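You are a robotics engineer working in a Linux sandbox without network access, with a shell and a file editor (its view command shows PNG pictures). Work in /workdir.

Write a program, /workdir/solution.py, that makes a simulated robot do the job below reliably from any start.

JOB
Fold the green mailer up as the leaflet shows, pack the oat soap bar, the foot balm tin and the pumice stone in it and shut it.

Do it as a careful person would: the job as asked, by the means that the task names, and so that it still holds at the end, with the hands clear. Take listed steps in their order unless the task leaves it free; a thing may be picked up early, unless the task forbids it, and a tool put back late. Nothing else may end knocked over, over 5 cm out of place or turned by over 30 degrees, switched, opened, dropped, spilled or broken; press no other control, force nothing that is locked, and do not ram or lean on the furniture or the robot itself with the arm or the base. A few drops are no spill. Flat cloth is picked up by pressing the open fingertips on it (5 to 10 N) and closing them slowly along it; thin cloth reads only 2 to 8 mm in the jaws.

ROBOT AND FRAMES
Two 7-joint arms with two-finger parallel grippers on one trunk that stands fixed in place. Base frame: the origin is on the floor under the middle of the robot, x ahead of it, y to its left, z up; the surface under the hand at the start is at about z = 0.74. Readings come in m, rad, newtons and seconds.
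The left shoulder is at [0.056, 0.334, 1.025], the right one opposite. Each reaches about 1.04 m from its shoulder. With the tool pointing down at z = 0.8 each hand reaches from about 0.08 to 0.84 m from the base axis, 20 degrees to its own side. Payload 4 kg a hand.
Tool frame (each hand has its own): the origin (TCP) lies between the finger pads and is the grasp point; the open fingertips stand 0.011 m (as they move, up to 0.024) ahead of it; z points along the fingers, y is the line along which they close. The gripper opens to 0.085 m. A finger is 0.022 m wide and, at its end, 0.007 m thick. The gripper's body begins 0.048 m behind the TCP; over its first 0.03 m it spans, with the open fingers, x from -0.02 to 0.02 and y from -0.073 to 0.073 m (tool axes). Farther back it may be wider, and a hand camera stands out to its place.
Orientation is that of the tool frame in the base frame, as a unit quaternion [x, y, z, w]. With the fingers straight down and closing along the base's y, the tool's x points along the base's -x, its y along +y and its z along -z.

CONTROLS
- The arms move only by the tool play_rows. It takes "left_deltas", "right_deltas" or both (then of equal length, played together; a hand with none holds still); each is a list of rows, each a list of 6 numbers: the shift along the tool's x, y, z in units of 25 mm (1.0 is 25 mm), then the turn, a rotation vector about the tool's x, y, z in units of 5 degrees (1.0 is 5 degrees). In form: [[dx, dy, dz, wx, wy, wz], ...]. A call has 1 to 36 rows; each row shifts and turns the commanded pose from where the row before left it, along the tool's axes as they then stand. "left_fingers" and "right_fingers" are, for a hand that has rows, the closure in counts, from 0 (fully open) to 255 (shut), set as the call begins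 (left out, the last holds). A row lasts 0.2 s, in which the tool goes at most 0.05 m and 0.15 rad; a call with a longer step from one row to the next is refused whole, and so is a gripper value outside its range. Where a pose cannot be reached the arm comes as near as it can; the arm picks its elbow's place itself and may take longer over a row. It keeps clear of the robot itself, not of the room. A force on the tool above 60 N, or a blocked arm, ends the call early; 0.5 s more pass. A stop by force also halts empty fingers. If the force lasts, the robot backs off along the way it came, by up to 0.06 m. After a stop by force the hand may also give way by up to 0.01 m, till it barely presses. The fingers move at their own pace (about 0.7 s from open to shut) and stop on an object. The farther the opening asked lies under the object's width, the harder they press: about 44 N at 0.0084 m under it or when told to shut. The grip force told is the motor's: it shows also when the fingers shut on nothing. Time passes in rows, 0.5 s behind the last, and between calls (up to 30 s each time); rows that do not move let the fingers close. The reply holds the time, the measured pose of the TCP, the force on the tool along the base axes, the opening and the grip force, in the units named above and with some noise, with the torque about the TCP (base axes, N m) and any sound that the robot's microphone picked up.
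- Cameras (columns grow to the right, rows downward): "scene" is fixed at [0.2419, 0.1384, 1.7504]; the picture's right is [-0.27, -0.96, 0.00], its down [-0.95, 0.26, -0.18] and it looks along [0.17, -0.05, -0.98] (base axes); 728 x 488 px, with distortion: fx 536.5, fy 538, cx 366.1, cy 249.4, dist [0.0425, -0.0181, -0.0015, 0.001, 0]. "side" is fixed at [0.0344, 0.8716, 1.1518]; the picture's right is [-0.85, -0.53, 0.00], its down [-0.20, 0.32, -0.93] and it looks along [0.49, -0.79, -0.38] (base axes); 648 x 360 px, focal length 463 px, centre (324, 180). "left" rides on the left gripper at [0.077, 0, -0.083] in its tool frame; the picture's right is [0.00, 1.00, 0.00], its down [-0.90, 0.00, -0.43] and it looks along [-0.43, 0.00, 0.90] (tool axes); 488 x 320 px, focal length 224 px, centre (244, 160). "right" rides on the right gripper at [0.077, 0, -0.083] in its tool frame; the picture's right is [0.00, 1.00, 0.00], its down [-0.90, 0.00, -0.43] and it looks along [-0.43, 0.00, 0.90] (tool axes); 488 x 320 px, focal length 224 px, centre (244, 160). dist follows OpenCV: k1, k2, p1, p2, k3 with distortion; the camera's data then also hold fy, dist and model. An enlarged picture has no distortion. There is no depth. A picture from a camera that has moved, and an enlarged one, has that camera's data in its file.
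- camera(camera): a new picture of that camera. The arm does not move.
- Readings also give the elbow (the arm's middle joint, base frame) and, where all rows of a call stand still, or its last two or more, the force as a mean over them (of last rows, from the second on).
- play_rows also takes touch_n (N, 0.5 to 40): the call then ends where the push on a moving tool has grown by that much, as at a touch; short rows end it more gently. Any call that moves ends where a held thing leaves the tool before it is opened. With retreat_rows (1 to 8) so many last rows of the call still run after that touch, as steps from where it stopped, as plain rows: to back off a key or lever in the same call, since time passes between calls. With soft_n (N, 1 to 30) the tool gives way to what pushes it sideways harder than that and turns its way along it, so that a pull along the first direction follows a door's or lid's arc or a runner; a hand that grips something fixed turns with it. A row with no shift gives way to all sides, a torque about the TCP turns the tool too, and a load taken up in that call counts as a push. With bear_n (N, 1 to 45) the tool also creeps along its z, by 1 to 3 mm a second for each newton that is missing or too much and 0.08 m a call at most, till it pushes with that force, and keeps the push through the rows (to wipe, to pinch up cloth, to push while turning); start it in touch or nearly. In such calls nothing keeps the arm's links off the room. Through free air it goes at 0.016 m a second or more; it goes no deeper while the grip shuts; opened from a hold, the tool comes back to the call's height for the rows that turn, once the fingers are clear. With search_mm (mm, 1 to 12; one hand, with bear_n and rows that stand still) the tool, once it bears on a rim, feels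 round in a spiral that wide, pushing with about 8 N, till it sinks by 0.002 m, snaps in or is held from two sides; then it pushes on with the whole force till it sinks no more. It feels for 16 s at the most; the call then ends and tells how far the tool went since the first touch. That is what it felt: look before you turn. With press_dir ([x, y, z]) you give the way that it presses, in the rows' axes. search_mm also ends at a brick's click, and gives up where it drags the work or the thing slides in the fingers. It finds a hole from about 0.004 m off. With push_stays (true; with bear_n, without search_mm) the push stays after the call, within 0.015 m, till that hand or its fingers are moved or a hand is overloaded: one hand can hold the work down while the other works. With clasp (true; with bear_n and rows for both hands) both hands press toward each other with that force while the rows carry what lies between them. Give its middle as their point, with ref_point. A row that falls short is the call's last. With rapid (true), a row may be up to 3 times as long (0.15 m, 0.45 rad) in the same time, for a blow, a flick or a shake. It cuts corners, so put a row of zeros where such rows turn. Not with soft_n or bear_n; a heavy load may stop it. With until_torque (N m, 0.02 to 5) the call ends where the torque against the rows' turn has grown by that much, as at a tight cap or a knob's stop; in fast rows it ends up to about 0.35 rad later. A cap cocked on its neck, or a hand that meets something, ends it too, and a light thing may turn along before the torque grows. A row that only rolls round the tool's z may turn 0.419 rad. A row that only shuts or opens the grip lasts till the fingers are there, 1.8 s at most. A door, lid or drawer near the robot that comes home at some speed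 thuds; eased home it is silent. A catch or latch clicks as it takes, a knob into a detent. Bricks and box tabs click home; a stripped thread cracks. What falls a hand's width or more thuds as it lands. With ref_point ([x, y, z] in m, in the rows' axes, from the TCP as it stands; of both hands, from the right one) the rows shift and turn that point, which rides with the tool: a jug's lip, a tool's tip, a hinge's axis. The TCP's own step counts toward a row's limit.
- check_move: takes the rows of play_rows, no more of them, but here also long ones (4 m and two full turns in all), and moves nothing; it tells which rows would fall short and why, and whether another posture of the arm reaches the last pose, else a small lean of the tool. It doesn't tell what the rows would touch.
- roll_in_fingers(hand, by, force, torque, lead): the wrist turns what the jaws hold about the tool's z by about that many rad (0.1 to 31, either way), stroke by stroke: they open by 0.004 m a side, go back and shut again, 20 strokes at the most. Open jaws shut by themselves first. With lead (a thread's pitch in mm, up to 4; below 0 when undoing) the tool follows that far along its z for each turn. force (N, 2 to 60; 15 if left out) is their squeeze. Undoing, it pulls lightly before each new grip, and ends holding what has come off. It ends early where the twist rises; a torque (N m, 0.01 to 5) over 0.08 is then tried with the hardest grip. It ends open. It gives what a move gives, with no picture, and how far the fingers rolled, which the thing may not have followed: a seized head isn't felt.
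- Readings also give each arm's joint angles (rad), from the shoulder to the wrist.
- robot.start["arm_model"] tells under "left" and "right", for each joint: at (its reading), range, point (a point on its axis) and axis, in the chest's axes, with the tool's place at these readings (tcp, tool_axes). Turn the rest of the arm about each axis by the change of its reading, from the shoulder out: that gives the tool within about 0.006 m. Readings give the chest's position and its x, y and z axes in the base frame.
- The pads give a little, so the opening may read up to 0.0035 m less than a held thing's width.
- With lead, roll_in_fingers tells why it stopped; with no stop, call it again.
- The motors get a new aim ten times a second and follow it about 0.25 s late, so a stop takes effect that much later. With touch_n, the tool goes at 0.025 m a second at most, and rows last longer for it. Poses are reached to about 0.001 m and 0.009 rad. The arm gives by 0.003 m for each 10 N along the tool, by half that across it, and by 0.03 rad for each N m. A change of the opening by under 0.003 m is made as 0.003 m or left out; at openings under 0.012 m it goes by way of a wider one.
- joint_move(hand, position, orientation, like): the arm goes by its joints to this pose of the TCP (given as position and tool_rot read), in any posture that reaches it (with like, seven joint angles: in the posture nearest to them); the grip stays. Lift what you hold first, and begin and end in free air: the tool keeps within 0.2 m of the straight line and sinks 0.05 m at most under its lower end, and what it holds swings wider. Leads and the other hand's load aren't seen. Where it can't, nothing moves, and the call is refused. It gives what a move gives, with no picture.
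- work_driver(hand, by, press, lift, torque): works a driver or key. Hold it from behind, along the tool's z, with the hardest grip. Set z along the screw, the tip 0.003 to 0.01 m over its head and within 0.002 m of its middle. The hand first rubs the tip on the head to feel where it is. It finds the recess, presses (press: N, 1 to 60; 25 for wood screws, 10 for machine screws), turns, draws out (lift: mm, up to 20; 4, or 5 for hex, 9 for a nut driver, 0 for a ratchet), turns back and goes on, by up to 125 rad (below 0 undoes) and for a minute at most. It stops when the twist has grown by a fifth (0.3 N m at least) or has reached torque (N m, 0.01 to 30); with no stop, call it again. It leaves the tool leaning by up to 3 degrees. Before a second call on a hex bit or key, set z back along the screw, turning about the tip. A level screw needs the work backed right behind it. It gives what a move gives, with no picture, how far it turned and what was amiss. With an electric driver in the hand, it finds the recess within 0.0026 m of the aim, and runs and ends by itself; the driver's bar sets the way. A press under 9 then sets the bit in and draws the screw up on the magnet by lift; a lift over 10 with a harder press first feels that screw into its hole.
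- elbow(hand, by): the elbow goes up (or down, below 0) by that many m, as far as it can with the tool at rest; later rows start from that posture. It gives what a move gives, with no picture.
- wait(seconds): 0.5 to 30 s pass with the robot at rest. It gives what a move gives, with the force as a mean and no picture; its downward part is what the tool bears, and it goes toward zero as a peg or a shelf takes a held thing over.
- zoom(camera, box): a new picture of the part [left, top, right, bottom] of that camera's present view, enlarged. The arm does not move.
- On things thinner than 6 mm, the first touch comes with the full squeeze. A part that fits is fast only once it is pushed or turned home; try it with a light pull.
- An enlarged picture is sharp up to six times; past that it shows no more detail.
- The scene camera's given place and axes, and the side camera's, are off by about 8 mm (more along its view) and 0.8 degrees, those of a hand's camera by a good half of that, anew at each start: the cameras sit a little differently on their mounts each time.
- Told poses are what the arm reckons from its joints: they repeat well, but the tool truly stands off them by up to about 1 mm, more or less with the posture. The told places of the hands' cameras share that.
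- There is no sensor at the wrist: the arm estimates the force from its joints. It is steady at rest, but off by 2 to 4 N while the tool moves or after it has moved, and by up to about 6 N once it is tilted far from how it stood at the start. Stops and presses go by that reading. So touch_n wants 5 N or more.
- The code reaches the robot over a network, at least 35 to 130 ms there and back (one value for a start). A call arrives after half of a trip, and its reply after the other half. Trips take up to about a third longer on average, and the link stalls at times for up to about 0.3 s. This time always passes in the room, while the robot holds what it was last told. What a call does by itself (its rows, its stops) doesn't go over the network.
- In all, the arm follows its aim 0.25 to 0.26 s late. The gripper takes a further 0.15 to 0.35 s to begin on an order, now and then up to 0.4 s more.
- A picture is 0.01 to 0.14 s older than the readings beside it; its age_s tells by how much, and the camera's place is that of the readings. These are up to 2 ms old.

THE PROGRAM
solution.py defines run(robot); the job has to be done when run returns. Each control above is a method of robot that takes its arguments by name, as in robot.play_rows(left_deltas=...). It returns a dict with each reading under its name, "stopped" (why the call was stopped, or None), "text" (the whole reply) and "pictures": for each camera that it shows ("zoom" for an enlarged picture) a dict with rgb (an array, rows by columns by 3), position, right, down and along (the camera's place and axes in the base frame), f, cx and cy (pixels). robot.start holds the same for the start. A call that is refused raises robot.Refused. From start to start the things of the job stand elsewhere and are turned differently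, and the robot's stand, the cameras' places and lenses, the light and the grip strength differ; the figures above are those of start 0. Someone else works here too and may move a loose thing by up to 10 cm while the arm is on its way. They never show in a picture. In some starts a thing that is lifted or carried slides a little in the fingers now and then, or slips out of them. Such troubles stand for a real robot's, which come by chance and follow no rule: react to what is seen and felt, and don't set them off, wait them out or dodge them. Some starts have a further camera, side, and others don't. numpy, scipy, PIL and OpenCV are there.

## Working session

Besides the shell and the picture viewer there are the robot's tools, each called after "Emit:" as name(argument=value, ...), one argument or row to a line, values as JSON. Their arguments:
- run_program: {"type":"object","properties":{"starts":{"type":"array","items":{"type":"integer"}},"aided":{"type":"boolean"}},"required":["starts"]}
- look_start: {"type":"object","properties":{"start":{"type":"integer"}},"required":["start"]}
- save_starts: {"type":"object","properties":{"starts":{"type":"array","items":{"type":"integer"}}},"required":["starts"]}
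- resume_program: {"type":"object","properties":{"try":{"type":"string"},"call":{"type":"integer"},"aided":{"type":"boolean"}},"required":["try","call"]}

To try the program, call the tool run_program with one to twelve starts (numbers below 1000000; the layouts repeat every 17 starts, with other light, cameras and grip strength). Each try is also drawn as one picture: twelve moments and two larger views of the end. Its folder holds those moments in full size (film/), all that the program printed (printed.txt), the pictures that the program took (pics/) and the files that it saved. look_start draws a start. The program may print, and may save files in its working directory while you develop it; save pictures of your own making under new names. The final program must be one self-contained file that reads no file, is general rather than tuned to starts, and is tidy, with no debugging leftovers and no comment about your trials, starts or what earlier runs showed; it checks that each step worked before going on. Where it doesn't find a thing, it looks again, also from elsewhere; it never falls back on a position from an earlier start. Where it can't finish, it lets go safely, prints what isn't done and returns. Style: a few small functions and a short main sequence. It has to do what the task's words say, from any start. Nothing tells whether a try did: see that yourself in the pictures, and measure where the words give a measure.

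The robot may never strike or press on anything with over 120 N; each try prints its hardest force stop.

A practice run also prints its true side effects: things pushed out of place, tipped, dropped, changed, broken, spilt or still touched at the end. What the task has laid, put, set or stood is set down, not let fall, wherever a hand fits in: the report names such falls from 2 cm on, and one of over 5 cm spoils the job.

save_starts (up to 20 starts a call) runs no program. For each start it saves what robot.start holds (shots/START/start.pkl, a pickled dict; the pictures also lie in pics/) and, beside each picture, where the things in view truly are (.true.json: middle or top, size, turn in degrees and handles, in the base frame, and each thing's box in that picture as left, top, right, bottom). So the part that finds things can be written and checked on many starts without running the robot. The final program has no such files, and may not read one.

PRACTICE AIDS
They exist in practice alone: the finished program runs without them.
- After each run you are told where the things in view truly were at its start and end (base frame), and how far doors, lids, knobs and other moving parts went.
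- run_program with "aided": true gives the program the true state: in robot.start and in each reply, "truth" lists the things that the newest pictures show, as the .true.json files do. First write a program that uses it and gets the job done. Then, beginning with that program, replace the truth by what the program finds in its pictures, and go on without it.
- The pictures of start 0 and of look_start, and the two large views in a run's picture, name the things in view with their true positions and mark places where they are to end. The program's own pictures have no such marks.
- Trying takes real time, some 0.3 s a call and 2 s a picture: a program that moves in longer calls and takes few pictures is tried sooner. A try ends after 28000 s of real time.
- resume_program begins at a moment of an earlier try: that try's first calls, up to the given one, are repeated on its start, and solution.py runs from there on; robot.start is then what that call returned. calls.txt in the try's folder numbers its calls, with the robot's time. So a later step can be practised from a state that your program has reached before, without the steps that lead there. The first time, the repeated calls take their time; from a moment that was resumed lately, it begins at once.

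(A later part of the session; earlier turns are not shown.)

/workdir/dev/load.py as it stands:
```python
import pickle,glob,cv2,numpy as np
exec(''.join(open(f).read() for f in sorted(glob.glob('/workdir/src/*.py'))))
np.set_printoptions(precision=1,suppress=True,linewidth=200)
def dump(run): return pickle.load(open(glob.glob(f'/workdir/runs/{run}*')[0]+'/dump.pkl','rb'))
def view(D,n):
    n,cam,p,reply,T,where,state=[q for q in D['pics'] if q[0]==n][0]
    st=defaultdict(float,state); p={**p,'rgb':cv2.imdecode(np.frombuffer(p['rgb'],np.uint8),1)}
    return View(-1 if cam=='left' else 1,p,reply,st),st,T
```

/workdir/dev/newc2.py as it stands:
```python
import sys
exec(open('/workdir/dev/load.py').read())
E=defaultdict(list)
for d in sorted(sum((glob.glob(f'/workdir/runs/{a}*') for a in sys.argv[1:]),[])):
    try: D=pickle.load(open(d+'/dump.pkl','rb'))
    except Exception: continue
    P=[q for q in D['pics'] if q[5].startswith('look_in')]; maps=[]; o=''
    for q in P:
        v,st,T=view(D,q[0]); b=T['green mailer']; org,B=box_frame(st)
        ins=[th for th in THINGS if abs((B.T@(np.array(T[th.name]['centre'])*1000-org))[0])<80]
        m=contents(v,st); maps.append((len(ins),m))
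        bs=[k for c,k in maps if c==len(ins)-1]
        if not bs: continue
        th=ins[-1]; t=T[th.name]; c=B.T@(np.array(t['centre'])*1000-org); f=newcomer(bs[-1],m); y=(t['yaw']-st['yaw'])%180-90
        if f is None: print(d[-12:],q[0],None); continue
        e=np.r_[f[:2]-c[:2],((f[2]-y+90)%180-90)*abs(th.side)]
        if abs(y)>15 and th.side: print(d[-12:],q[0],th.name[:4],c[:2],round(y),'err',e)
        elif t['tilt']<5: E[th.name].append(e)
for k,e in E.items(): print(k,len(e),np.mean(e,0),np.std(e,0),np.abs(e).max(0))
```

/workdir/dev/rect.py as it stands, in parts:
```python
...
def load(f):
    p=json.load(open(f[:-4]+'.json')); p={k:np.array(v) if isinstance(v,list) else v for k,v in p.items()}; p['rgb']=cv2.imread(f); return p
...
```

```bash
cd /workdir && python3 dev/sum.py 074; ls runs | tail -14; ls -la solution.py
```

```text
074_start147 surv6/3 su4/21 rb9/14 rf12/22 fre8/25 fle8/15 sw9/7 rlw19/7 rrw21/6 fb15/34 hl4/5 pack50/4 bt4/5 fw28/6 ti9/9 sl8/6 | DONE
     [196]oat:0,-3,0; [286] err 0.3,3.5,0.5 q0.82 0.2s; [290]reach
074_start148 surv6/4 su14/19 rb9/16 rf12/24 fre8/29 fle8/13 sw11/9 rlw19/9 rrw21/6 fb15/32 hl4/4 pack50/5 bt4/4 fw28/7 ti9/6 sl8/4 | DONE
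     [308] err -1.3,3.5,0.4 q0.81 0.2s; [312]reach
074_start149 surv6/3 su12/15 rb9/12 rf12/20 fre8/24 fle8/11 sw9/7 rlw19/6 rrw21/5 fb16/35 hl4/3 pack50/4 bt4/3 fw28/6 ti9/7 sl8/3 | DONE
     [306]reach
074_start150 surv6/2 su4/20 rb9/14 rf12/23 fre8/27 fle8/12 sw9/8 rlw15/6 rrw17/5 fb16/32 hl4/3 pack50/3 bt4/4 fw28/5 ti9/5 sl8/3 | DONE
     [128]left-tool; [150]left-tool; [207]pumice:-1,3,0; [278] err -0.9,3.4,0.1 q0.80 0.2s; [282]reach
074_start151 surv6/3 su4/23 rb9/15 rf12/21 fre8/23 fle8/12 sw9/7 rlw15/6 rrw21/12 fb15/32 hl4/5 pack50/4 bt4/4 fw28/7 ti9/10 sl8/4 | DONE
     [128]left-tool; [286]reach
074_start152 surv6/3 su8/22 rb9/14 rf12/22 fre8/26 fle8/11 sw10/8 rlw19/34 rrw21/5 fb15/31 hl4/2 pack50/6 bt4/3 fw28/5 ti9/5 sl8/2 | DONE
     [207]oat:0,3,0; [297] err -0.8,3.3,1.3 q0.86 0.2s; [301]reach
074_start153 surv6/2 su4/20 rb9/18 rf12/22 fre8/25 fle8/14 sw9/9 rlw19/35 rrw21/30 fb14/29 hl4/7 pack50/2 bt4/5 fw28/5 ti9/6 sl8/4 | DONE
     [272] err -1.0,2.4,-1.9 q0.94 0.2s; [285] err -0.9,4.0,-0.5 q0.77 0.2s
074_start154 surv6/3 su12/19 rb9/15 rf12/20 fre8/24 fle8/12 sw9/8 rlw19/6 rrw22/5 fb16/33 hl4/4 pack50/4 bt4/5 fw28/8 ti9/8 sl8/3 | DONE
     [175]left-tool; [214]oat:0,3,0; [304] err -1.6,4.4,1.0 q0.78 0.2s; [308]reach
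074_start155 surv6/2 su8/20 rb9/15 rf12/25 fre8/26 fle8/13 sw9/8 rlw19/20 rrw21/7 fb14/29 hl4/5 pack51/5 bt4/4 fw28/5 ti9/5 sl8/4 | DONE
     [242]foot:-3,-1,0; [297]reach
074_start156 surv6/4 su12/17 rb9/16 rf15/22 fre8/23 fle8/11 sw9/8 rlw19/7 rrw21/7 fb16/29 hl4/5 pack50/5 bt4/5 fw28/8 ti9/6 sl8/6 | DONE
     
074_start157 surv6/2 su8/18 rb9/16 rf12/20 fre8/25 fle8/11 sw9/8 rlw19/7 rrw21/8 fb16/33 hl4/4 pack50/3 bt4/6 fw28/3 ti9/7 sl8/4 | DONE
     [72] err 3.2,-2.9,0.9 q0.97 0.2s; [294] err 0.6,3.9,0.9 q0.82 0.2s; [298]reach
074_start158 surv6/3 su12/21 rb9/17 rf12/24 fre8/25 fle8/13 sw9/11 rlw19/5 rrw21/5 fb15/32 hl4/5 pack51/3 bt4/5 fw28/8 ti9/9 sl8/5 | DONE
     [212]oat:0,3,0; [217]stopped in row 6 (right hand): the force on the tool c; [218]stopped in row 1 (right hand): the force on the tool c; [289] err 0.9,3.7,0.1 q0.90 0.2s; [302] err -0.2,4.3,-0.2 q0.91 0.2s; [306]reach
072_start135
073_start135
074_start147
074_start148
074_start149
074_start150
074_start151
074_start152
074_start153
074_start154
074_start155
074_start156
074_start157
074_start158
-rw-r--r-- 1 agent agent 72559 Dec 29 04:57 solution.py
```

View /workdir/runs/074_start149/film.png

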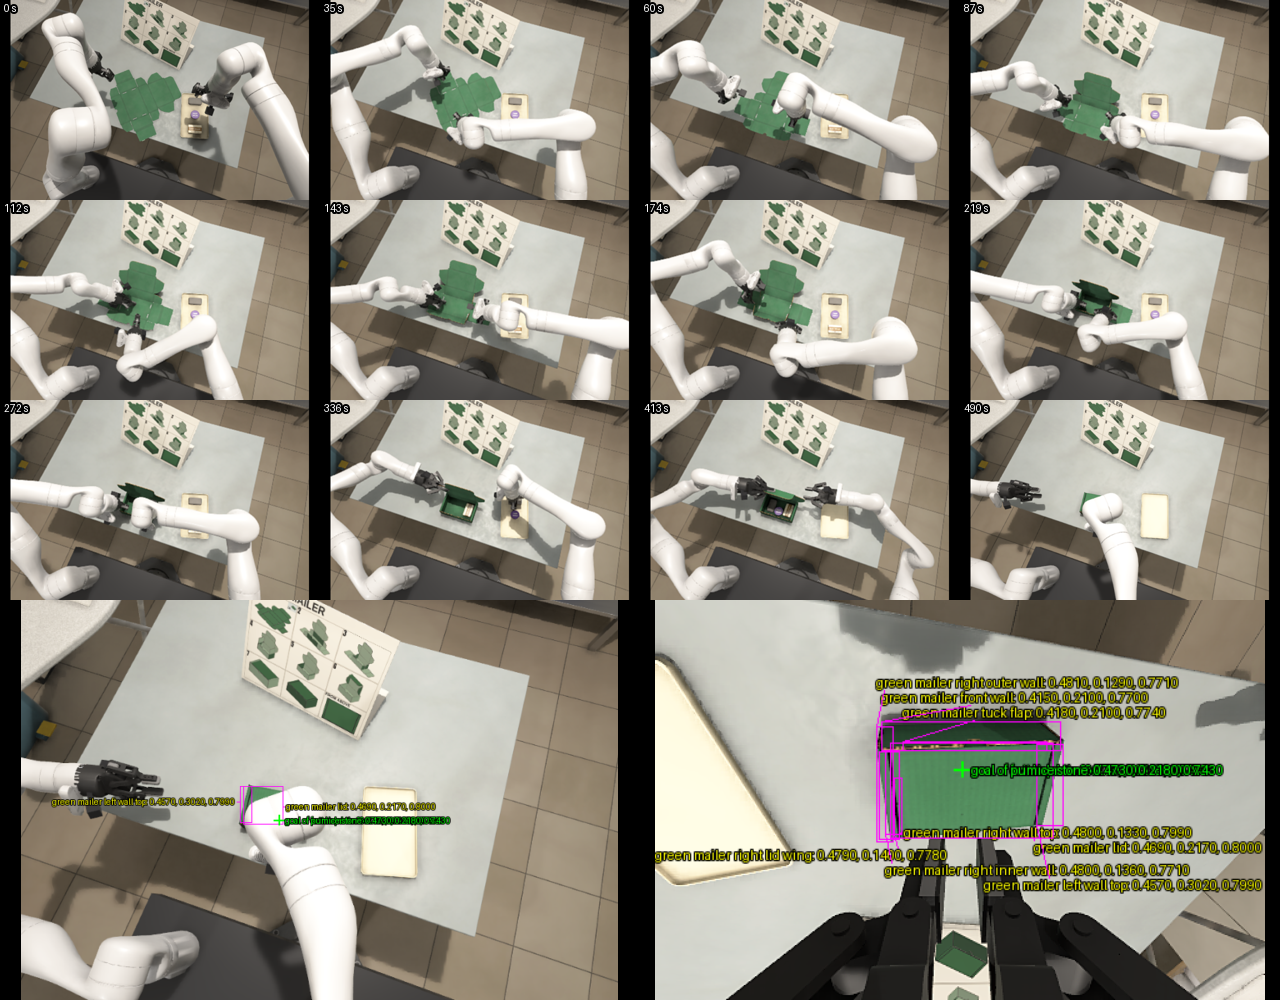

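```bash
cd /workdir && cat dev/lp.sh; dev/lp.sh 074_start158 | head -70
```

```text
#!/bin/bash
d=$(ls -d /workdir/runs/${1:-}* | tail -1); echo $d
sed -n '/== pack/,/== bend_tuck/p' $d/log.txt | grep -v ELBOW | sed -E 's/ \| box.*//; s/stopped in row ([0-9]+).*the force on the tool changed.*/touch r\1/; s/; the commanded pose.*//; s/^\[([0-9]+)\] [0-9]+s/\1/; s/:[0-9]+ \|r//' | cut -c1-110
/workdir/runs/074_start158
== pack
201 look_in [84,-5,97] F[1,2,1] g0/16
202 look_in [-30,9,125] F[0,2,0] g0/16
204 stow [179,-21,150] F[-1,1,1] g0/16
205 locate [458,-49,179] F[0,1,0] g85/0
   FIND[207] oat soap bar [ 313. -206.   82.] true [ 313. -208.  755.] -98.0 tilt0
208 pick [414,-126,63] F[-1,0,1] g85/0
   FIND[209] oat soap bar [ 313. -206.   82.] true [ 313. -208.  755.] -98.0 tilt0
210 pick [415,-127,54] F[0,1,2] g62/0
211 lower [415,-127,13] F[-1,0,1] g62/0
   FIND[212] oat soap bar [ 313. -205.   82.] true [ 313. -208.  755.] -98.0 tilt0
213 pick [415,-127,10] F[-1,0,0] g43/10
214 pick [416,-128,46] F[1,1,-1] g43/10
215 carry [155,-8,90] F[0,1,-2] g43/11
216 carry [22,-3,89] F[1,2,-1] g43/10
217 lower [22,3,19] F[0,1,0] g43/10
    > touch r6
218 lower [22,3,18] F[0,1,-1] g43/10
    > touch r1
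219 set_down [22,3,19] F[0,1,0] g48/0
220 set_down [22,-2,49] F[-1,1,1] g48/0
221 set_down [-14,3,34] F[0,0,-1] g0/16
222 set_down [15,3,10] F[0,1,0] g0/16
223 set_down [8,2,61] F[1,1,1] g0/16
224 look_in [9,-3,97] F[0,0,0] g0/16
225 look_in [-29,11,126] F[0,3,0] g0/16
   NEW[226] [50.1  5.6 -0. ] oat [49, 6, 15]y90t0
227 stow [181,-21,150] F[1,0,0] g0/16
228 locate [459,-50,180] F[0,1,-1] g85/0
   FIND[230] pumice stone [ 468. -227.   81.] true [ 468. -228.  755.] -98.0 tilt0
231 pick [434,27,63] F[0,1,1] g85/0
   FIND[232] pumice stone [ 468. -228.   82.] true [ 468. -228.  755.] -98.0 tilt0
233 pick [437,26,52] F[1,-1,1] g58/0
234 lower [438,26,13] F[-1,0,-1] g58/0
   FIND[235] pumice stone [ 468. -229.   82.] true [ 468. -228.  755.] -98.0 tilt0
236 pick [438,26,10] F[-1,0,0] g40/20
237 pick [438,26,45] F[0,0,0] g40/20
238 carry [154,-8,89] F[1,0,-2] g40/20
239 carry [-23,-2,88] F[0,0,-1] g40/20
240 lower [-23,2,9] F[1,1,0] g40/20
241 set_down [-23,2,9] F[1,1,0] g44/0
242 set_down [-23,-1,39] F[2,1,0] g44/0
243 set_down [12,2,35] F[-1,1,1] g0/18
244 set_down [-14,3,10] F[2,1,1] g0/17
245 set_down [-7,2,61] F[0,1,0] g0/17
246 look_in [-7,-2,97] F[0,1,1] g0/17
247 look_in [-30,9,125] F[0,2,0] g0/17
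   NEW[248] [-47.2   2.6   4.1] oat [49, 6, 15]y90t0 pumi[-48, 2, 14]y90t0
249 stow [181,-22,150] F[0,1,-1] g0/17
250 locate [459,-50,180] F[0,1,0] g85/0
   FIND[251] foot balm tin [ 391. -217.    0.] true [ 391. -218.  754.] -98.0 tilt0
252 pick [427,-51,69] F[1,-1,1] g85/0
   FIND[253] foot balm tin [ 391. -217.    0.] true [ 391. -218.  754.] -98.0 tilt0
254 pick [427,-51,60] F[0,0,0] g66/0
255 lower [427,-51,19] F[0,1,0] g66/0
   FIND[256] foot balm tin [ 391. -216.    0.] true [ 391. -218.  754.] -98.0 tilt0
257 pick [427,-51,16] F[0,1,1] g48/20
258 pick [427,-51,51] F[1,1,-1] g48/20
259 carry [154,-26,94] F[0,1,0] g48/20
260 carry [1,-15,94] F[0,0,-1] g48/20
261 lower [1,-15,15] F[0,2,0] g48/20
262 set_down [1,-16,15] F[0,0,-2] g51/0
263 set_down [1,-20,96] F[1,1,0] g52/0
264 look_in [0,-25,99] F[-1,1,1] g52/0
265 look_in [-30,9,124] F[0,3,0] g0/16
   NEW[266] [ -2.  -18.7 -72. ] oat [49, 3, 15]y90t0 pumi[-48, 0, 14]y90t0 foot[0, -18, 14]y170t0
== bend_tuck
```

```bash
cd /workdir && cat dev/layer.py; python3 dev/newc2.py 074 2>&1 | tail -40
```

```text
# ================= dev layer (not part of the final program)
import pickle, base64, zlib, sys, time, traceback
np.set_printoptions(precision=1, suppress=True, linewidth=200)
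NAMES = {'front wall': 'front', 'back wall': 'back', 'lid': 'lid', 'tuck flap': 'tuck'}
for _s, _h in HAND.items():
    NAMES.update({f'{_h} {a}': (b, _s) for a, b in (('front ear', 'front ear'), ('back ear', 'back ear'), ('outer wall', 'outer'), ('wall top', 'top'), ('inner wall', 'inner'), ('lid wing', 'wing'))})
def short(k): return k if isinstance(k, str) else 'LR'[k[1] > 0] + {'front ear': 'fe', 'back ear': 'be', 'outer': 'o', 'top': 't', 'inner': 'i', 'wing': 'w'}[k[0]]
class Spy:
    def __init__(s, robot):
        s.robot, s.start, s.Refused = robot, robot.start, robot.Refused
        s.n, s.out, s.looks, s.marks, s.pics, s.T, s.fresh, s.calls = FIRST, [], [], {}, [], {}, {}, []
        s.snaps = {}; s.rig = None; s.note(robot.start)
    def snap(s): s.snaps[s.n] = dict(goal=dict(s.rig.goal), state=dict(s.rig.state), springy=set(s.rig.springy))
    def note(s, r):
        s.fresh = {t['name'].replace('green mailer ', ''): t for t in r.get('truth') or []}; s.T.update(s.fresh)
    def angles(s): return ' '.join(f"{short(NAMES[n])}={t['now']:.0f}" for n, t in sorted(s.fresh.items()) if n in NAMES and abs(t['now']) > .9)
    def box(s):
        t = s.fresh.get('green mailer')
        return f"box {t['centre'][0]*1000:.0f},{t['centre'][1]*1000:.0f},{t['yaw']:.0f}" + (f" TILT{t['tilt']}" if t['tilt'] > 1 else '') if t else ''
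    def __getattr__(s, name):
        def call(**k):
            s.snap(); s.n += 1; r = getattr(s.robot, name)(**k); s.note(r)
            f = sys._getframe(1)
            while f.f_code.co_name in ('call', 'play', 'move', 'go', 'arrive', 'posture', '<listcomp>', 'views', 'look', '_look', 'sight', 'set_elbow'): f = f.f_back
            where = f'{f.f_code.co_name}:{f.f_lineno}'
            if name == 'camera':
                p = r['pictures'][k['camera']]
                s.pics.append((s.n, k['camera'], {**p, 'rgb': cv2.imencode('.png', p['rgb'])[1].tobytes()}, {q: v for q, v in s.rig.reply.items() if q.startswith(('left_', 'right_'))}, dict(s.T), where, dict(s.rig.state)))
            else:
                o = f"[{s.n}] {r['t']:.0f}s {where}" + ' ELBOW' * (name == 'elbow')
                for side, h in HAND.items():
                    if h + '_deltas' in k or k.get('hand') == h:
                        p, R = s.rig.local(*measured(r, side)); g = r[h + '_finger_gap'] * 1000
                        o += f" |{h[0]} {(p + R[:, 2] * reach(min(g, 85))).round().astype(int).tolist()} F{(box_frame(s.rig.state)[1].T @ r[h + '_force']).round().astype(int).tolist()} g{g:.0f}/{r[h + '_gripper_force']:.0f}"
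                s.out.append(o.replace(', ', ',') + ' | ' + s.box() + ' ' + s.angles())
                s.calls.append((s.n, name, k, {q: v for q, v in r.items() if q.startswith(('left_', 'right_'))}, r.get('truth')))
                for l in r['text'].split('\n'):
                    if not l.startswith(('t:', 'left_', 'right_', 'chest', 'left joints allow', 'right joints allow', 'stops so far')): s.out.append('    > ' + l[:220])
            return r
        return call
_look, _fit, _find = Rig.look, fit, find_thing
SHARE = [0]
def fit(*a, **k):
    st, q = _fit(*a, **k); st['share'] = q; return st, q
def look(self, expected=None, sides=HAND):
    spy = self.robot; before = dict(self.state), set(self.springy); t0 = time.process_time()
    try: return _look(self, expected)
    finally:
        t = spy.T.get('green mailer'); st = self.state
        spy.looks.append((spy.n, before, expected, list(sides), dict(st)))
        e = ''
        if t:
            d = rot('z', -st['yaw'])[:2, :2] @ (np.array([st['x'], st['y']]) - np.array(t['centre'][:2]) * 1000)
            e = f"err {d[0]:.1f},{d[1]:.1f},{st['yaw'] - t['yaw']:.1f} "
        truth = {NAMES[n]: v['now'] for n, v in spy.T.items() if n in NAMES}
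        spy.out.append(f"   LOOK[{spy.n}] {e}q{st['share']:.2f} {time.process_time() - t0:.1f}s " + ' '.join(sorted(f"{short(k)}={st[k]:.0f}/{truth.get(k, -1):.0f}" for k in self.springy)))
Rig.look = look
_new = newcomer
def newcomer(before, after):
    f = _new(before, after); b = SPY.T.get('green mailer'); o = ''
    for th in THINGS:
        t = SPY.T.get(th.name)
        if t and b:
            c = rot('z', -b['yaw']) @ (1000 * np.array(t['centre']) - (1000 * b['centre'][0], 1000 * b['centre'][1], 740))
            if abs(c[0]) < 220: o += f" {th.name[:4]}{c.round().astype(int).tolist()}y{(t['yaw'] - b['yaw']) % 180:.0f}t{t['tilt']}"
    SPY.out.append(f"   NEW[{SPY.n}] {f}{o}"); return f
def find_thing(thing, views, state, around, radius, floor, edge):
    name = thing.name; f = _find(thing, views, state, around, radius, floor, edge); t = SPY.T.get(name)
    SPY.out.append(f"   FIND[{SPY.n}] {name} {f} " + (f"true {np.array(t['centre']) * 1000} {t['yaw']} tilt{t['tilt']}" if t else '')); return f
def run(robot):
    global SPY
    spy = SPY = Spy(robot); rig = spy.rig = Rig(spy); names = [s.__name__ for s in STEPS]
    if RESUME:
        m = pickle.loads(zlib.decompress(base64.b64decode(RESUME)))
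        rig.goal, rig.state, rig.springy = m['goal'], defaultdict(float, m['state']), m['springy']
        rig.clicks = 4
        if m['table']: rig.table = Table.__new__(Table); rig.table.__dict__.update({'to_rim': np.maximum(m['table']['to_tray'], cv2.distanceTransform(np.uint8(m['table']['to_tray'] == 0), cv2.DIST_L2, 5) * GRID - 8), **m['table']})
    result = 'DONE'
    try:
        for step in STEPS[names.index(BEGIN):names.index(END) + 1]:
            spy.marks[step.__name__] = dict(n=spy.n, goal=dict(rig.goal), state=dict(rig.state), springy=set(rig.springy), table=rig.table and dict(rig.table.__dict__))
            spy.out.append('== ' + step.__name__); step(rig)
        if END == 'shut_lid': rig.let_go()
        spy.marks['end'] = dict(n=spy.n, goal=dict(rig.goal), state=dict(rig.state), springy=set(rig.springy), table=rig.table and dict(rig.table.__dict__))
    except (Failed, robot.Refused) as problem: result = f'FAILED in {step.__name__} at call {spy.n}: {problem}'
    except Exception: result = 'CRASH ' + traceback.format_exc()[-700:]
    print(result); spy.out.append(result)
    if 'dry' not in robot.start:
        spy.snap(); open('log.txt', 'w').write('\n'.join(spy.out) + '\n')
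        pickle.dump(dict(looks=spy.looks, marks=spy.marks, pics=spy.pics, calls=spy.calls, snaps=spy.snaps), open('dump.pkl', 'wb'))
oat soap bar 12 [ 0.4  0.6 -0.9] [0.6 1.1 2.2] [1.2 2.5 6.1]
pumice stone 12 [0.  1.4 2.6] [0.9 1.2 3. ] [2.2 3.6 8.1]
foot balm tin 12 [-1.2  0.1  0. ] [1.2 1.2 0. ] [2.8 2.  0. ]
```

```bash
cd /workdir && python3 - <<'E'
import pickle,numpy as np
D=pickle.load(open('runs/074_start158/dump.pkl','rb'))
for n,name,k,r,T in D['calls']:
    if 210<=n<=224:
        t=[x for x in (T or []) if x['name']=='oat soap bar']
        print(n,name,np.round(np.array(r['right_position'])*1000,1),r['right_finger_gap'],r['right_gripper_force'],r['right_force'],t and (t[0]['centre'],t[0]['yaw'],t[0]['tilt']))
E
grep -n -A2 '^\[21[78]\]' runs/074_start158/log.txt | cut -c1-400
```

```text
210 play_rows [ 312.9 -200.4  812.3] 0.0621 0.2 [0.6, -0.2, 1.5] ([0.313, -0.208, 0.755], -98.0, 0)
211 play_rows [ 312.6 -200.3  771.4] 0.0621 0.0 [0.3, 1.3, 0.6] ([0.313, -0.208, 0.755], -98.0, 0)
213 play_rows [ 312.6 -200.3  771.8] 0.0432 9.9 [0.2, 1.2, 0.4] ([0.312, -0.207, 0.756], -98.0, 0)
214 play_rows [ 312.5 -200.5  807.2] 0.0432 10.1 [1.0, -1.5, -0.8] ([0.312, -0.207, 0.791], -98.0, 0)
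215 play_rows [427.1  54.3 851.4] 0.0432 10.6 [1.4, -0.3, -2.5] ([0.434, 0.054, 0.83], 0.0, 1)
216 play_rows [432.8 187.7 850.5] 0.0432 9.8 [2.0, -1.4, -0.8] ([0.44, 0.188, 0.824], 0.0, 2)
217 play_rows [438.4 187.6 780.5] 0.0432 10.3 [0.5, -0.1, 0.4] ([0.446, 0.187, 0.754], 0.0, 0)
218 play_rows [438.5 187.7 779.6] 0.0432 10.4 [1.2, -0.4, -0.7] ([0.446, 0.188, 0.754], 0.0, 0)
219 play_rows [438.5 187.8 779.7] 0.048 0.0 [1.2, -0.4, 0.0] ([0.446, 0.188, 0.755], 0.0, 0)
220 play_rows [433.8 186.9 809.6] 0.048 0.0 [0.9, 0.6, 0.7] ([0.446, 0.188, 0.755], 0.0, 0)
221 play_rows [438.  223.2 797.5] 0.0 16.1 [0.1, -0.5, -1.1] ([0.446, 0.188, 0.755], 0.0, 0)
222 play_rows [437.7 194.6 774. ] 0.0 16.1 [1.1, -0.4, 0.1] ([0.446, 0.16, 0.755], 0.0, 0)
223 play_rows [437.5 201.1 824.6] 0.0 15.7 [1.2, -0.9, 1.2] ([0.446, 0.16, 0.755], 0.0, 0)
224 play_rows [432.5 200.5 860.8] 0.0 16.0 [-0.3, -0.2, 0.4] ([0.446, 0.16, 0.755], 0.0, 0)
195:[217] 324s lower:993 |r [22,3,19] F[0,1,0] g43/10 | box 440,209,-90 back=90 front=89 Lt=90 Rbe=90 Rfe=90 Ri=86 Ro=90 Rt=93 tuck=1
196-    > stopped in row 6 (right hand): the force on the tool changed by as much as was asked; the commanded pose now lies on the row's line, as far along as the tool got
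197:[218] 325s lower:993 |r [22,3,18] F[0,1,-1] g43/10 | box 440,209,-90 back=90 front=89 Lt=90 Rbe=90 Rfe=90 Ri=86 Ro=90 Rt=93 tuck=1
198-    > stopped in row 1 (right hand): the force on the tool changed by as much as was asked; the commanded pose now lies on the row's line, as far along as the tool got
199-[219] 327s set_down:1117 |r [22,3,19] F[0,1,0] g48/0 | box 440,209,-90 back=90 front=89 Lt=90 Rbe=90 Rfe=90 Ri=86 Ro=90 Rt=93 tuck=1
```

```bash
cd /workdir && python3 dev/mk.py final && cp solution.py dev/sol075.py && wc solution.py && grep -n -i -E "truth|open\(|pickle|print\(|start[0-9]|debug|todo" solution.py; python3 -m pyflakes solution.py 2>&1 | head; awk 'length>130' solution.py | wc -l
```

```text
 1313  8958 65975 solution.py
649:def footprint(angles):
660:    room = np.minimum(table.room(np.vstack([footprint({}), [(-50, 303), (0, 303)]]), x, y, -90),
661:                      table.room(np.vstack([footprint({'back': 45}), [(255, -20), (255, 20)]]), later, y, -90))
668:    outline, steps = footprint(state), np.arange(-150, 151, 10)
1307:        print('The mailer is folded, packed and shut.')
1309:        print(f'Stopped: {problem}. Not done:', ', '.join(step.__name__.replace('_', ' ') for step in undone))
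1313:        print(f'The hands are not clear: {problem}')
python3.13: No module named pyflakes
0
```

Emit:
run_program(
  starts=[159,160,161,162,163,164,165,166,167,168,169,170],
)

```text
start 159: the program ran to its end; ended at 469 s after 335 calls; force stops 0; side effects: none; picture: runs/075_start159/film.png
truly, at the start (base frame, m): green mailer middle [0.388, 0.148, 0.741], turned -100.0 degrees; oat soap bar middle [0.516, -0.154, 0.755], turned 95.0 degrees; green mailer inside top [0.392, 0.147, 0.743], turned -100.0 degrees; foot balm tin middle [0.438, -0.16, 0.754], turned 95.0 degrees; pumice stone middle [0.36, -0.166, 0.755], turned 95.0 degrees; gift tray middle [0.438, -0.16, 0.746], turned 95.0 degrees; green mailer back wall middle [0.47, 0.133, 0.741], turned to -0.0 degrees (shut 90.0, open 0.0); green mailer right back ear middle [0.449, 0.026, 0.741], turned to 0.0 degrees (shut 90.0, open 0.0); green mailer lid middle [0.55, 0.118, 0.741], turned to -0.0 degrees (shut 90.0, open 0.0); green mailer left back ear middle [0.488, 0.24, 0.741], turned to 0.0 degrees (shut 90.0, open 0.0); green mailer right outer wall middle [0.367, 0.032, 0.741], turned to -0.0 degrees (shut 90.0, open 0.0); green mailer left outer wall middle [0.409, 0.264, 0.741], turned to -0.0 degrees (shut 90.0, open 0.0); green mailer front wall middle [0.307, 0.163, 0.741], turned to 0.0 degrees (shut 90.0, open 0.0); green mailer right lid wing middle [0.533, 0.022, 0.741], turned to 0.0 degrees (shut 90.0, open 0.0); green mailer left lid wing middle [0.568, 0.215, 0.741], turned to 0.0 degrees (shut 90.0, open 0.0); green mailer right wall top middle [0.361, 0.001, 0.741], turned to 0.0 degrees (shut 90.0, open 0.0)
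truly, at the end (base frame, m): green mailer middle [0.443, 0.212, 0.741], turned -88.0 degrees; oat soap bar middle [0.447, 0.162, 0.754], turned -179.0 degrees; green mailer inside top [0.447, 0.212, 0.743], turned -88.0 degrees; foot balm tin middle [0.425, 0.211, 0.754], turned 100.0 degrees; pumice stone middle [0.44, 0.259, 0.754], turned -178.0 degrees; green mailer right wall top middle [0.445, 0.127, 0.799], turned to 92.9 degrees (shut 90.0, open 0.0); green mailer lid middle [0.444, 0.212, 0.797], turned to 91.1 degrees (shut 90.0, open 0.0); green mailer front wall middle [0.389, 0.211, 0.77], turned to 89.2 degrees (shut 90.0, open 0.0); green mailer tuck flap middle [0.392, 0.211, 0.77], turned to 88.5 degrees (shut 90.0, open 0.0); green mailer right front ear middle [0.415, 0.126, 0.769], turned to 89.5 degrees (shut 90.0, open 0.0); green mailer right lid wing middle [0.446, 0.135, 0.776], turned to 88.9 degrees (shut 90.0, open 0.0); green mailer right inner wall middle [0.445, 0.131, 0.771], turned to 86.4 degrees (shut 90.0, open 0.0); green mailer right outer wall middle [0.446, 0.124, 0.771], turned to 89.5 degrees (shut 90.0, open 0.0); green mailer left wall top middle [0.441, 0.297, 0.799], turned to 92.7 degrees (shut 90.0, open 0.0); green mailer right back ear middle [0.475, 0.128, 0.769], turned to 89.5 degrees (shut 90.0, open 0.0); green mailer left outer wall middle [0.441, 0.301, 0.771], turned to 89.5 degrees (shut 90.0, open 0.0)
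truly, parts that move: green mailer back wall turns from 90 (shut) to 0 (open) degrees: -0 at the start, -0 to 91.3 on the way, 91.2 at the end; green mailer right back ear turns from 90 (shut) to 0 (open) degrees: 0 at the start, 0 to 160.8 on the way, 89.5 at the end; green mailer lid turns from 90 (shut) to 0 (open) degrees: -0 at the start, -1.2 to 91.1 on the way, 91.1 at the end; green mailer left back ear turns from 90 (shut) to 0 (open) degrees: 0 at the start, 0 to 163.5 on the way, 89.5 at the end; green mailer right outer wall turns from 90 (shut) to 0 (open) degrees: -0 at the start, -0 to 90.5 on the way, 89.5 at the end; green mailer left outer wall turns from 90 (shut) to 0 (open) degrees: -0 at the start, -0 to 90.4 on the way, 89.5 at the end; green mailer front wall turns from 90 (shut) to 0 (open) degrees: 0 at the start, 0 to 91.8 on the way, 89.2 at the end; green mailer right lid wing turns from 90 (shut) to 0 (open) degrees: 0 at the start, 0 to 123.9 on the way, 88.9 at the end
The mailer is folded, packed and shut.

start 160: the program ran to its end; ended at 473 s after 320 calls; force stops 0; side effects: none; picture: runs/075_start160/film.png
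truly, at the start (base frame, m): green mailer middle [0.377, 0.326, 0.741], turned -72.0 degrees; oat soap bar middle [0.405, -0.039, 0.755], turned -89.0 degrees; green mailer inside top [0.381, 0.327, 0.743], turned -72.0 degrees; foot balm tin middle [0.483, -0.038, 0.754], turned -89.0 degrees; pumice stone middle [0.561, -0.037, 0.755], turned -89.0 degrees; green mailer left lid wing middle [0.503, 0.471, 0.741], turned to 0.0 degrees (shut 90.0, open 0.0); gift tray middle [0.483, -0.038, 0.746], turned -89.0 degrees; green mailer left back ear middle [0.421, 0.455, 0.741], turned to 0.0 degrees (shut 90.0, open 0.0); green mailer tuck flap middle [0.607, 0.402, 0.741], turned to -0.0 degrees (shut 90.0, open 0.0); green mailer lid middle [0.533, 0.377, 0.741], turned to -0.0 degrees (shut 90.0, open 0.0); green mailer right inner wall middle [0.434, 0.153, 0.741], turned to 0.0 degrees (shut 90.0, open 0.0); green mailer back wall middle [0.456, 0.352, 0.741], turned to -0.0 degrees (shut 90.0, open 0.0); green mailer left wall top middle [0.33, 0.468, 0.741], turned to 0.0 degrees (shut 90.0, open 0.0); green mailer left outer wall middle [0.341, 0.438, 0.741], turned to -0.0 degrees (shut 90.0, open 0.0); green mailer left inner wall middle [0.32, 0.499, 0.741], turned to 0.0 degrees (shut 90.0, open 0.0); green mailer right wall top middle [0.424, 0.184, 0.741], turned to 0.0 degrees (shut 90.0, open 0.0)
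truly, at the end (base frame, m): green mailer middle [0.484, 0.222, 0.741], turned -87.0 degrees; oat soap bar middle [0.489, 0.171, 0.754], turned 3.0 degrees; green mailer inside top [0.488, 0.222, 0.743], turned -87.0 degrees; foot balm tin middle [0.465, 0.22, 0.754], turned -87.0 degrees; pumice stone middle [0.481, 0.269, 0.754], turned 3.0 degrees; green mailer right wall top middle [0.488, 0.137, 0.799], turned to 92.9 degrees (shut 90.0, open 0.0); green mailer lid middle [0.484, 0.222, 0.797], turned to 91.4 degrees (shut 90.0, open 0.0); green mailer front wall middle [0.429, 0.219, 0.77], turned to 89.3 degrees (shut 90.0, open 0.0); green mailer tuck flap middle [0.432, 0.219, 0.769], turned to 88.1 degrees (shut 90.0, open 0.0); green mailer right front ear middle [0.458, 0.135, 0.769], turned to 89.5 degrees (shut 90.0, open 0.0); green mailer right lid wing middle [0.489, 0.145, 0.776], turned to 88.9 degrees (shut 90.0, open 0.0); green mailer right inner wall middle [0.488, 0.141, 0.771], turned to 86.4 degrees (shut 90.0, open 0.0); green mailer right outer wall middle [0.488, 0.134, 0.771], turned to 89.5 degrees (shut 90.0, open 0.0); green mailer left wall top middle [0.479, 0.307, 0.799], turned to 92.7 degrees (shut 90.0, open 0.0); green mailer right back ear middle [0.518, 0.139, 0.769], turned to 89.5 degrees (shut 90.0, open 0.0); green mailer left outer wall middle [0.479, 0.31, 0.771], turned to 89.5 degrees (shut 90.0, open 0.0)
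truly, parts that move: green mailer left lid wing turns from 90 (shut) to 0 (open) degrees: 0 at the start, -0.5 to 155.2 on the way, 94.2 at the end; green mailer left back ear turns from 90 (shut) to 0 (open) degrees: 0 at the start, 0 to 163.6 on the way, 89.5 at the end; green mailer tuck flap turns from 90 (shut) to 0 (open) degrees: -0 at the start, -0.5 to 117 on the way, 88.1 at the end; green mailer lid turns from 90 (shut) to 0 (open) degrees: -0 at the start, -1.2 to 91.4 on the way, 91.4 at the end; green mailer right inner wall turns from 90 (shut) to 0 (open) degrees: 0 at the start, 0 to 99.3 on the way, 86.4 at the end; green mailer back wall turns from 90 (shut) to 0 (open) degrees: -0 at the start, -0 to 91.3 on the way, 91.3 at the end; green mailer left wall top turns from 90 (shut) to 0 (open) degrees: 0 at the start, 0 to 97.8 on the way, 92.7 at the end; green mailer left outer wall turns from 90 (shut) to 0 (open) degrees: -0 at the start, -0 to 90.4 on the way, 89.5 at the end
The mailer is folded, packed and shut.

start 161: the program ran to its end; ended at 472 s after 322 calls; force stops 0; side effects: none; picture: runs/075_start161/film.png
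truly, at the start (base frame, m): green mailer middle [0.476, 0.163, 0.741], turned -70.0 degrees; oat soap bar middle [0.563, -0.139, 0.755], turned 87.0 degrees; green mailer inside top [0.479, 0.164, 0.743], turned -70.0 degrees; foot balm tin middle [0.485, -0.135, 0.754], turned 87.0 degrees; pumice stone middle [0.407, -0.132, 0.755], turned 87.0 degrees; gift tray middle [0.485, -0.135, 0.746], turned 87.0 degrees; green mailer right inner wall middle [0.538, -0.008, 0.741], turned to 0.0 degrees (shut 90.0, open 0.0); green mailer right wall top middle [0.527, 0.022, 0.741], turned to 0.0 degrees (shut 90.0, open 0.0); green mailer front wall middle [0.398, 0.135, 0.741], turned to 0.0 degrees (shut 90.0, open 0.0); green mailer right front ear middle [0.436, 0.033, 0.741], turned to -0.0 degrees (shut 90.0, open 0.0); green mailer left front ear middle [0.362, 0.237, 0.741], turned to -0.0 degrees (shut 90.0, open 0.0); green mailer left outer wall middle [0.436, 0.274, 0.741], turned to -0.0 degrees (shut 90.0, open 0.0); green mailer right outer wall middle [0.516, 0.053, 0.741], turned to -0.0 degrees (shut 90.0, open 0.0); green mailer back wall middle [0.554, 0.191, 0.741], turned to -0.0 degrees (shut 90.0, open 0.0); green mailer left wall top middle [0.425, 0.304, 0.741], turned to 0.0 degrees (shut 90.0, open 0.0); green mailer left back ear middle [0.515, 0.293, 0.741], turned to 0.0 degrees (shut 90.0, open 0.0)
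truly, at the end (base frame, m): green mailer middle [0.465, 0.216, 0.741], turned -89.0 degrees; oat soap bar middle [0.471, 0.167, 0.754], turned -177.0 degrees; green mailer inside top [0.469, 0.216, 0.743], turned -89.0 degrees; foot balm tin middle [0.448, 0.214, 0.754], turned 89.0 degrees; pumice stone middle [0.464, 0.264, 0.754], turned -180.0 degrees; green mailer right wall top middle [0.467, 0.131, 0.799], turned to 92.7 degrees (shut 90.0, open 0.0); green mailer lid middle [0.465, 0.216, 0.797], turned to 91.4 degrees (shut 90.0, open 0.0); green mailer front wall middle [0.41, 0.215, 0.77], turned to 89.3 degrees (shut 90.0, open 0.0); green mailer tuck flap middle [0.413, 0.215, 0.769], turned to 88.2 degrees (shut 90.0, open 0.0); green mailer right front ear middle [0.436, 0.13, 0.769], turned to 89.5 degrees (shut 90.0, open 0.0); green mailer right lid wing middle [0.467, 0.139, 0.776], turned to 88.9 degrees (shut 90.0, open 0.0); green mailer right inner wall middle [0.467, 0.135, 0.771], turned to 86.6 degrees (shut 90.0, open 0.0); green mailer right outer wall middle [0.467, 0.128, 0.771], turned to 89.5 degrees (shut 90.0, open 0.0); green mailer left wall top middle [0.463, 0.301, 0.799], turned to 92.8 degrees (shut 90.0, open 0.0); green mailer right back ear middle [0.497, 0.132, 0.769], turned to 89.5 degrees (shut 90.0, open 0.0); green mailer left outer wall middle [0.462, 0.305, 0.771], turned to 89.5 degrees (shut 90.0, open 0.0)
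truly, parts that move: green mailer right inner wall turns from 90 (shut) to 0 (open) degrees: 0 at the start, 0 to 104.6 on the way, 86.6 at the end; green mailer right wall top turns from 90 (shut) to 0 (open) degrees: 0 at the start, 0 to 99.4 on the way, 92.7 at the end; green mailer front wall turns from 90 (shut) to 0 (open) degrees: 0 at the start, 0 to 92.3 on the way, 89.3 at the end; green mailer right front ear turns from 90 (shut) to 0 (open) degrees: -0 at the start, -0 to 157.5 on the way, 89.5 at the end; green mailer left front ear turns from 90 (shut) to 0 (open) degrees: -0 at the start, -0 to 163.6 on the way, 89.5 at the end; green mailer left outer wall turns from 90 (shut) to 0 (open) degrees: -0 at the start, -0 to 90.4 on the way, 89.5 at the end; green mailer right outer wall turns from 90 (shut) to 0 (open) degrees: -0 at the start, -0 to 90.5 on the way, 89.5 at the end; green mailer back wall turns from 90 (shut) to 0 (open) degrees: -0 at the start, -0 to 91.3 on the way, 91.3 at the end
The mailer is folded, packed and shut.

start 162: the program ran to its end; ended at 506 s after 339 calls; force stops 0; side effects: none; picture: runs/075_start162/film.png
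truly, at the start (base frame, m): green mailer middle [0.391, 0.302, 0.741], turned -108.0 degrees; oat soap bar middle [0.518, -0.055, 0.755], turned 138.0 degrees; green mailer inside top [0.395, 0.301, 0.743], turned -108.0 degrees; foot balm tin middle [0.466, -0.113, 0.754], turned 138.0 degrees; pumice stone middle [0.414, -0.171, 0.755], turned 138.0 degrees; gift tray middle [0.466, -0.113, 0.746], turned 138.0 degrees; green mailer back wall middle [0.47, 0.276, 0.741], turned to -0.0 degrees (shut 90.0, open 0.0); green mailer lid middle [0.547, 0.251, 0.741], turned to -0.0 degrees (shut 90.0, open 0.0); green mailer right back ear middle [0.434, 0.174, 0.741], turned to 0.0 degrees (shut 90.0, open 0.0); green mailer left back ear middle [0.502, 0.38, 0.741], turned to 0.0 degrees (shut 90.0, open 0.0); green mailer right lid wing middle [0.517, 0.157, 0.741], turned to 0.0 degrees (shut 90.0, open 0.0); green mailer left lid wing middle [0.578, 0.344, 0.741], turned to 0.0 degrees (shut 90.0, open 0.0); green mailer right outer wall middle [0.354, 0.191, 0.741], turned to -0.0 degrees (shut 90.0, open 0.0); green mailer left outer wall middle [0.427, 0.414, 0.741], turned to -0.0 degrees (shut 90.0, open 0.0); green mailer tuck flap middle [0.621, 0.227, 0.741], turned to -0.0 degrees (shut 90.0, open 0.0); green mailer front wall middle [0.312, 0.328, 0.741], turned to 0.0 degrees (shut 90.0, open 0.0)
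truly, at the end (base frame, m): green mailer middle [0.477, 0.222, 0.741], turned -84.0 degrees; oat soap bar middle [0.484, 0.172, 0.754], turned -174.0 degrees; green mailer inside top [0.481, 0.222, 0.743], turned -84.0 degrees; foot balm tin middle [0.458, 0.219, 0.754], turned 145.0 degrees; pumice stone middle [0.473, 0.269, 0.754], turned -174.0 degrees; green mailer right wall top middle [0.486, 0.137, 0.799], turned to 92.6 degrees (shut 90.0, open 0.0); green mailer lid middle [0.477, 0.222, 0.797], turned to 91.3 degrees (shut 90.0, open 0.0); green mailer front wall middle [0.423, 0.216, 0.77], turned to 89.3 degrees (shut 90.0, open 0.0); green mailer tuck flap middle [0.426, 0.216, 0.769], turned to 88.2 degrees (shut 90.0, open 0.0); green mailer right front ear middle [0.456, 0.134, 0.769], turned to 89.5 degrees (shut 90.0, open 0.0); green mailer right lid wing middle [0.486, 0.145, 0.776], turned to 88.9 degrees (shut 90.0, open 0.0); green mailer right inner wall middle [0.486, 0.141, 0.771], turned to 86.7 degrees (shut 90.0, open 0.0); green mailer right outer wall middle [0.486, 0.134, 0.771], turned to 89.5 degrees (shut 90.0, open 0.0); green mailer left wall top middle [0.468, 0.307, 0.799], turned to 92.7 degrees (shut 90.0, open 0.0); green mailer right back ear middle [0.516, 0.14, 0.769], turned to 89.5 degrees (shut 90.0, open 0.0); green mailer left outer wall middle [0.468, 0.31, 0.771], turned to 89.5 degrees (shut 90.0, open 0.0)
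truly, parts that move: green mailer back wall turns from 90 (shut) to 0 (open) degrees: -0 at the start, -0 to 91.3 on the way, 91.3 at the end; green mailer lid turns from 90 (shut) to 0 (open) degrees: -0 at the start, -0.6 to 91.3 on the way, 91.3 at the end; green mailer right back ear turns from 90 (shut) to 0 (open) degrees: 0 at the start, 0 to 161.1 on the way, 89.5 at the end; green mailer left back ear turns from 90 (shut) to 0 (open) degrees: 0 at the start, 0 to 159.8 on the way, 89.5 at the end; green mailer right lid wing turns from 90 (shut) to 0 (open) degrees: 0 at the start, 0 to 121.7 on the way, 88.9 at the end; green mailer left lid wing turns from 90 (shut) to 0 (open) degrees: 0 at the start, -0.2 to 154.5 on the way, 92.3 at the end; green mailer right outer wall turns from 90 (shut) to 0 (open) degrees: -0 at the start, -0 to 90.5 on the way, 89.5 at the end; green mailer left outer wall turns from 90 (shut) to 0 (open) degrees: -0 at the start, -0 to 90.4 on the way, 89.5 at the end
The mailer is folded, packed and shut.

start 163: the program ran to its end; ended at 495 s after 327 calls; force stops 0; side effects: none; picture: runs/075_start163/film.png
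truly, at the start (base frame, m): green mailer middle [0.489, 0.269, 0.741], turned -62.0 degrees; oat soap bar middle [0.441, -0.128, 0.755], turned -91.0 degrees; green mailer inside top [0.492, 0.271, 0.743], turned -62.0 degrees; foot balm tin middle [0.519, -0.128, 0.754], turned -91.0 degrees; pumice stone middle [0.597, -0.129, 0.755], turned -91.0 degrees; green mailer back wall middle [0.562, 0.308, 0.741], turned to -0.0 degrees (shut 90.0, open 0.0); green mailer lid middle [0.633, 0.347, 0.741], turned to -0.0 degrees (shut 90.0, open 0.0); green mailer right back ear middle [0.612, 0.212, 0.741], turned to 0.0 degrees (shut 90.0, open 0.0); green mailer left back ear middle [0.509, 0.403, 0.741], turned to 0.0 degrees (shut 90.0, open 0.0); green mailer right outer wall middle [0.544, 0.166, 0.741], turned to -0.0 degrees (shut 90.0, open 0.0); green mailer right lid wing middle [0.68, 0.261, 0.741], turned to 0.0 degrees (shut 90.0, open 0.0); green mailer left lid wing middle [0.587, 0.434, 0.741], turned to 0.0 degrees (shut 90.0, open 0.0); green mailer left outer wall middle [0.433, 0.372, 0.741], turned to -0.0 degrees (shut 90.0, open 0.0); green mailer front wall middle [0.416, 0.23, 0.741], turned to 0.0 degrees (shut 90.0, open 0.0); green mailer right wall top middle [0.56, 0.137, 0.741], turned to 0.0 degrees (shut 90.0, open 0.0); green mailer left wall top middle [0.417, 0.401, 0.741], turned to 0.0 degrees (shut 90.0, open 0.0)
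truly, at the end (base frame, m): green mailer middle [0.471, 0.224, 0.741], turned -85.0 degrees; oat soap bar middle [0.48, 0.174, 0.754], turned 5.0 degrees; green mailer inside top [0.475, 0.225, 0.743], turned -85.0 degrees; foot balm tin middle [0.454, 0.221, 0.754], turned -85.0 degrees; pumice stone middle [0.466, 0.271, 0.754], turned 6.0 degrees; green mailer right wall top middle [0.479, 0.14, 0.799], turned to 92.8 degrees (shut 90.0, open 0.0); green mailer lid middle [0.472, 0.224, 0.799], turned to 90.0 degrees (shut 90.0, open 0.0); green mailer tuck flap middle [0.42, 0.22, 0.772], turned to 89.6 degrees (shut 90.0, open 0.0); green mailer front wall middle [0.417, 0.22, 0.77], turned to 89.3 degrees (shut 90.0, open 0.0); green mailer right lid wing middle [0.478, 0.147, 0.777], turned to 88.9 degrees (shut 90.0, open 0.0); green mailer right front ear middle [0.448, 0.137, 0.769], turned to 89.5 degrees (shut 90.0, open 0.0); green mailer right inner wall middle [0.478, 0.143, 0.771], turned to 86.5 degrees (shut 90.0, open 0.0); green mailer right outer wall middle [0.479, 0.136, 0.771], turned to 89.5 degrees (shut 90.0, open 0.0); green mailer left wall top middle [0.464, 0.309, 0.799], turned to 92.6 degrees (shut 90.0, open 0.0); green mailer right back ear middle [0.508, 0.142, 0.769], turned to 89.5 degrees (shut 90.0, open 0.0); green mailer left outer wall middle [0.464, 0.313, 0.771], turned to 89.5 degrees (shut 90.0, open 0.0)
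truly, parts that move: green mailer back wall turns from 90 (shut) to 0 (open) degrees: -0 at the start, -0 to 91.3 on the way, 91.3 at the end; green mailer lid turns from 90 (shut) to 0 (open) degrees: -0 at the start, -0.1 to 90 on the way, 90 at the end; green mailer right back ear turns from 90 (shut) to 0 (open) degrees: 0 at the start, 0 to 160 on the way, 89.5 at the end; green mailer left back ear turns from 90 (shut) to 0 (open) degrees: 0 at the start, 0 to 162.6 on the way, 89.5 at the end; green mailer right outer wall turns from 90 (shut) to 0 (open) degrees: -0 at the start, -0 to 90.5 on the way, 89.5 at the end; green mailer right lid wing turns from 90 (shut) to 0 (open) degrees: 0 at the start, 0 to 122.6 on the way, 88.9 at the end; green mailer left lid wing turns from 90 (shut) to 0 (open) degrees: 0 at the start, -0.1 to 152.9 on the way, 91.2 at the end; green mailer left outer wall turns from 90 (shut) to 0 (open) degrees: -0 at the start, -0 to 90.4 on the way, 89.5 at the end
The mailer is folded, packed and shut.

start 164: the program ran to its end; ended at 464 s after 323 calls; force stops 0; side effects: none; picture: runs/075_start164/film.png
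truly, at the start (base frame, m): green mailer middle [0.39, 0.211, 0.741], turned -80.0 degrees; oat soap bar middle [0.353, -0.133, 0.755], turned -92.0 degrees; green mailer inside top [0.394, 0.212, 0.743], turned -80.0 degrees; foot balm tin middle [0.431, -0.136, 0.754], turned -92.0 degrees; pumice stone middle [0.509, -0.139, 0.755], turned -92.0 degrees; gift tray middle [0.431, -0.136, 0.746], turned -92.0 degrees; green mailer back wall middle [0.472, 0.226, 0.741], turned to -0.0 degrees (shut 90.0, open 0.0); green mailer lid middle [0.552, 0.24, 0.741], turned to -0.0 degrees (shut 90.0, open 0.0); green mailer right inner wall middle [0.423, 0.032, 0.741], turned to 0.0 degrees (shut 90.0, open 0.0); green mailer left back ear middle [0.451, 0.333, 0.741], turned to 0.0 degrees (shut 90.0, open 0.0); green mailer left lid wing middle [0.535, 0.337, 0.741], turned to 0.0 degrees (shut 90.0, open 0.0); green mailer right back ear middle [0.49, 0.119, 0.741], turned to 0.0 degrees (shut 90.0, open 0.0); green mailer right lid wing middle [0.57, 0.144, 0.741], turned to 0.0 degrees (shut 90.0, open 0.0); green mailer tuck flap middle [0.629, 0.254, 0.741], turned to -0.0 degrees (shut 90.0, open 0.0); green mailer left outer wall middle [0.369, 0.327, 0.741], turned to -0.0 degrees (shut 90.0, open 0.0); green mailer right wall top middle [0.417, 0.064, 0.741], turned to 0.0 degrees (shut 90.0, open 0.0)
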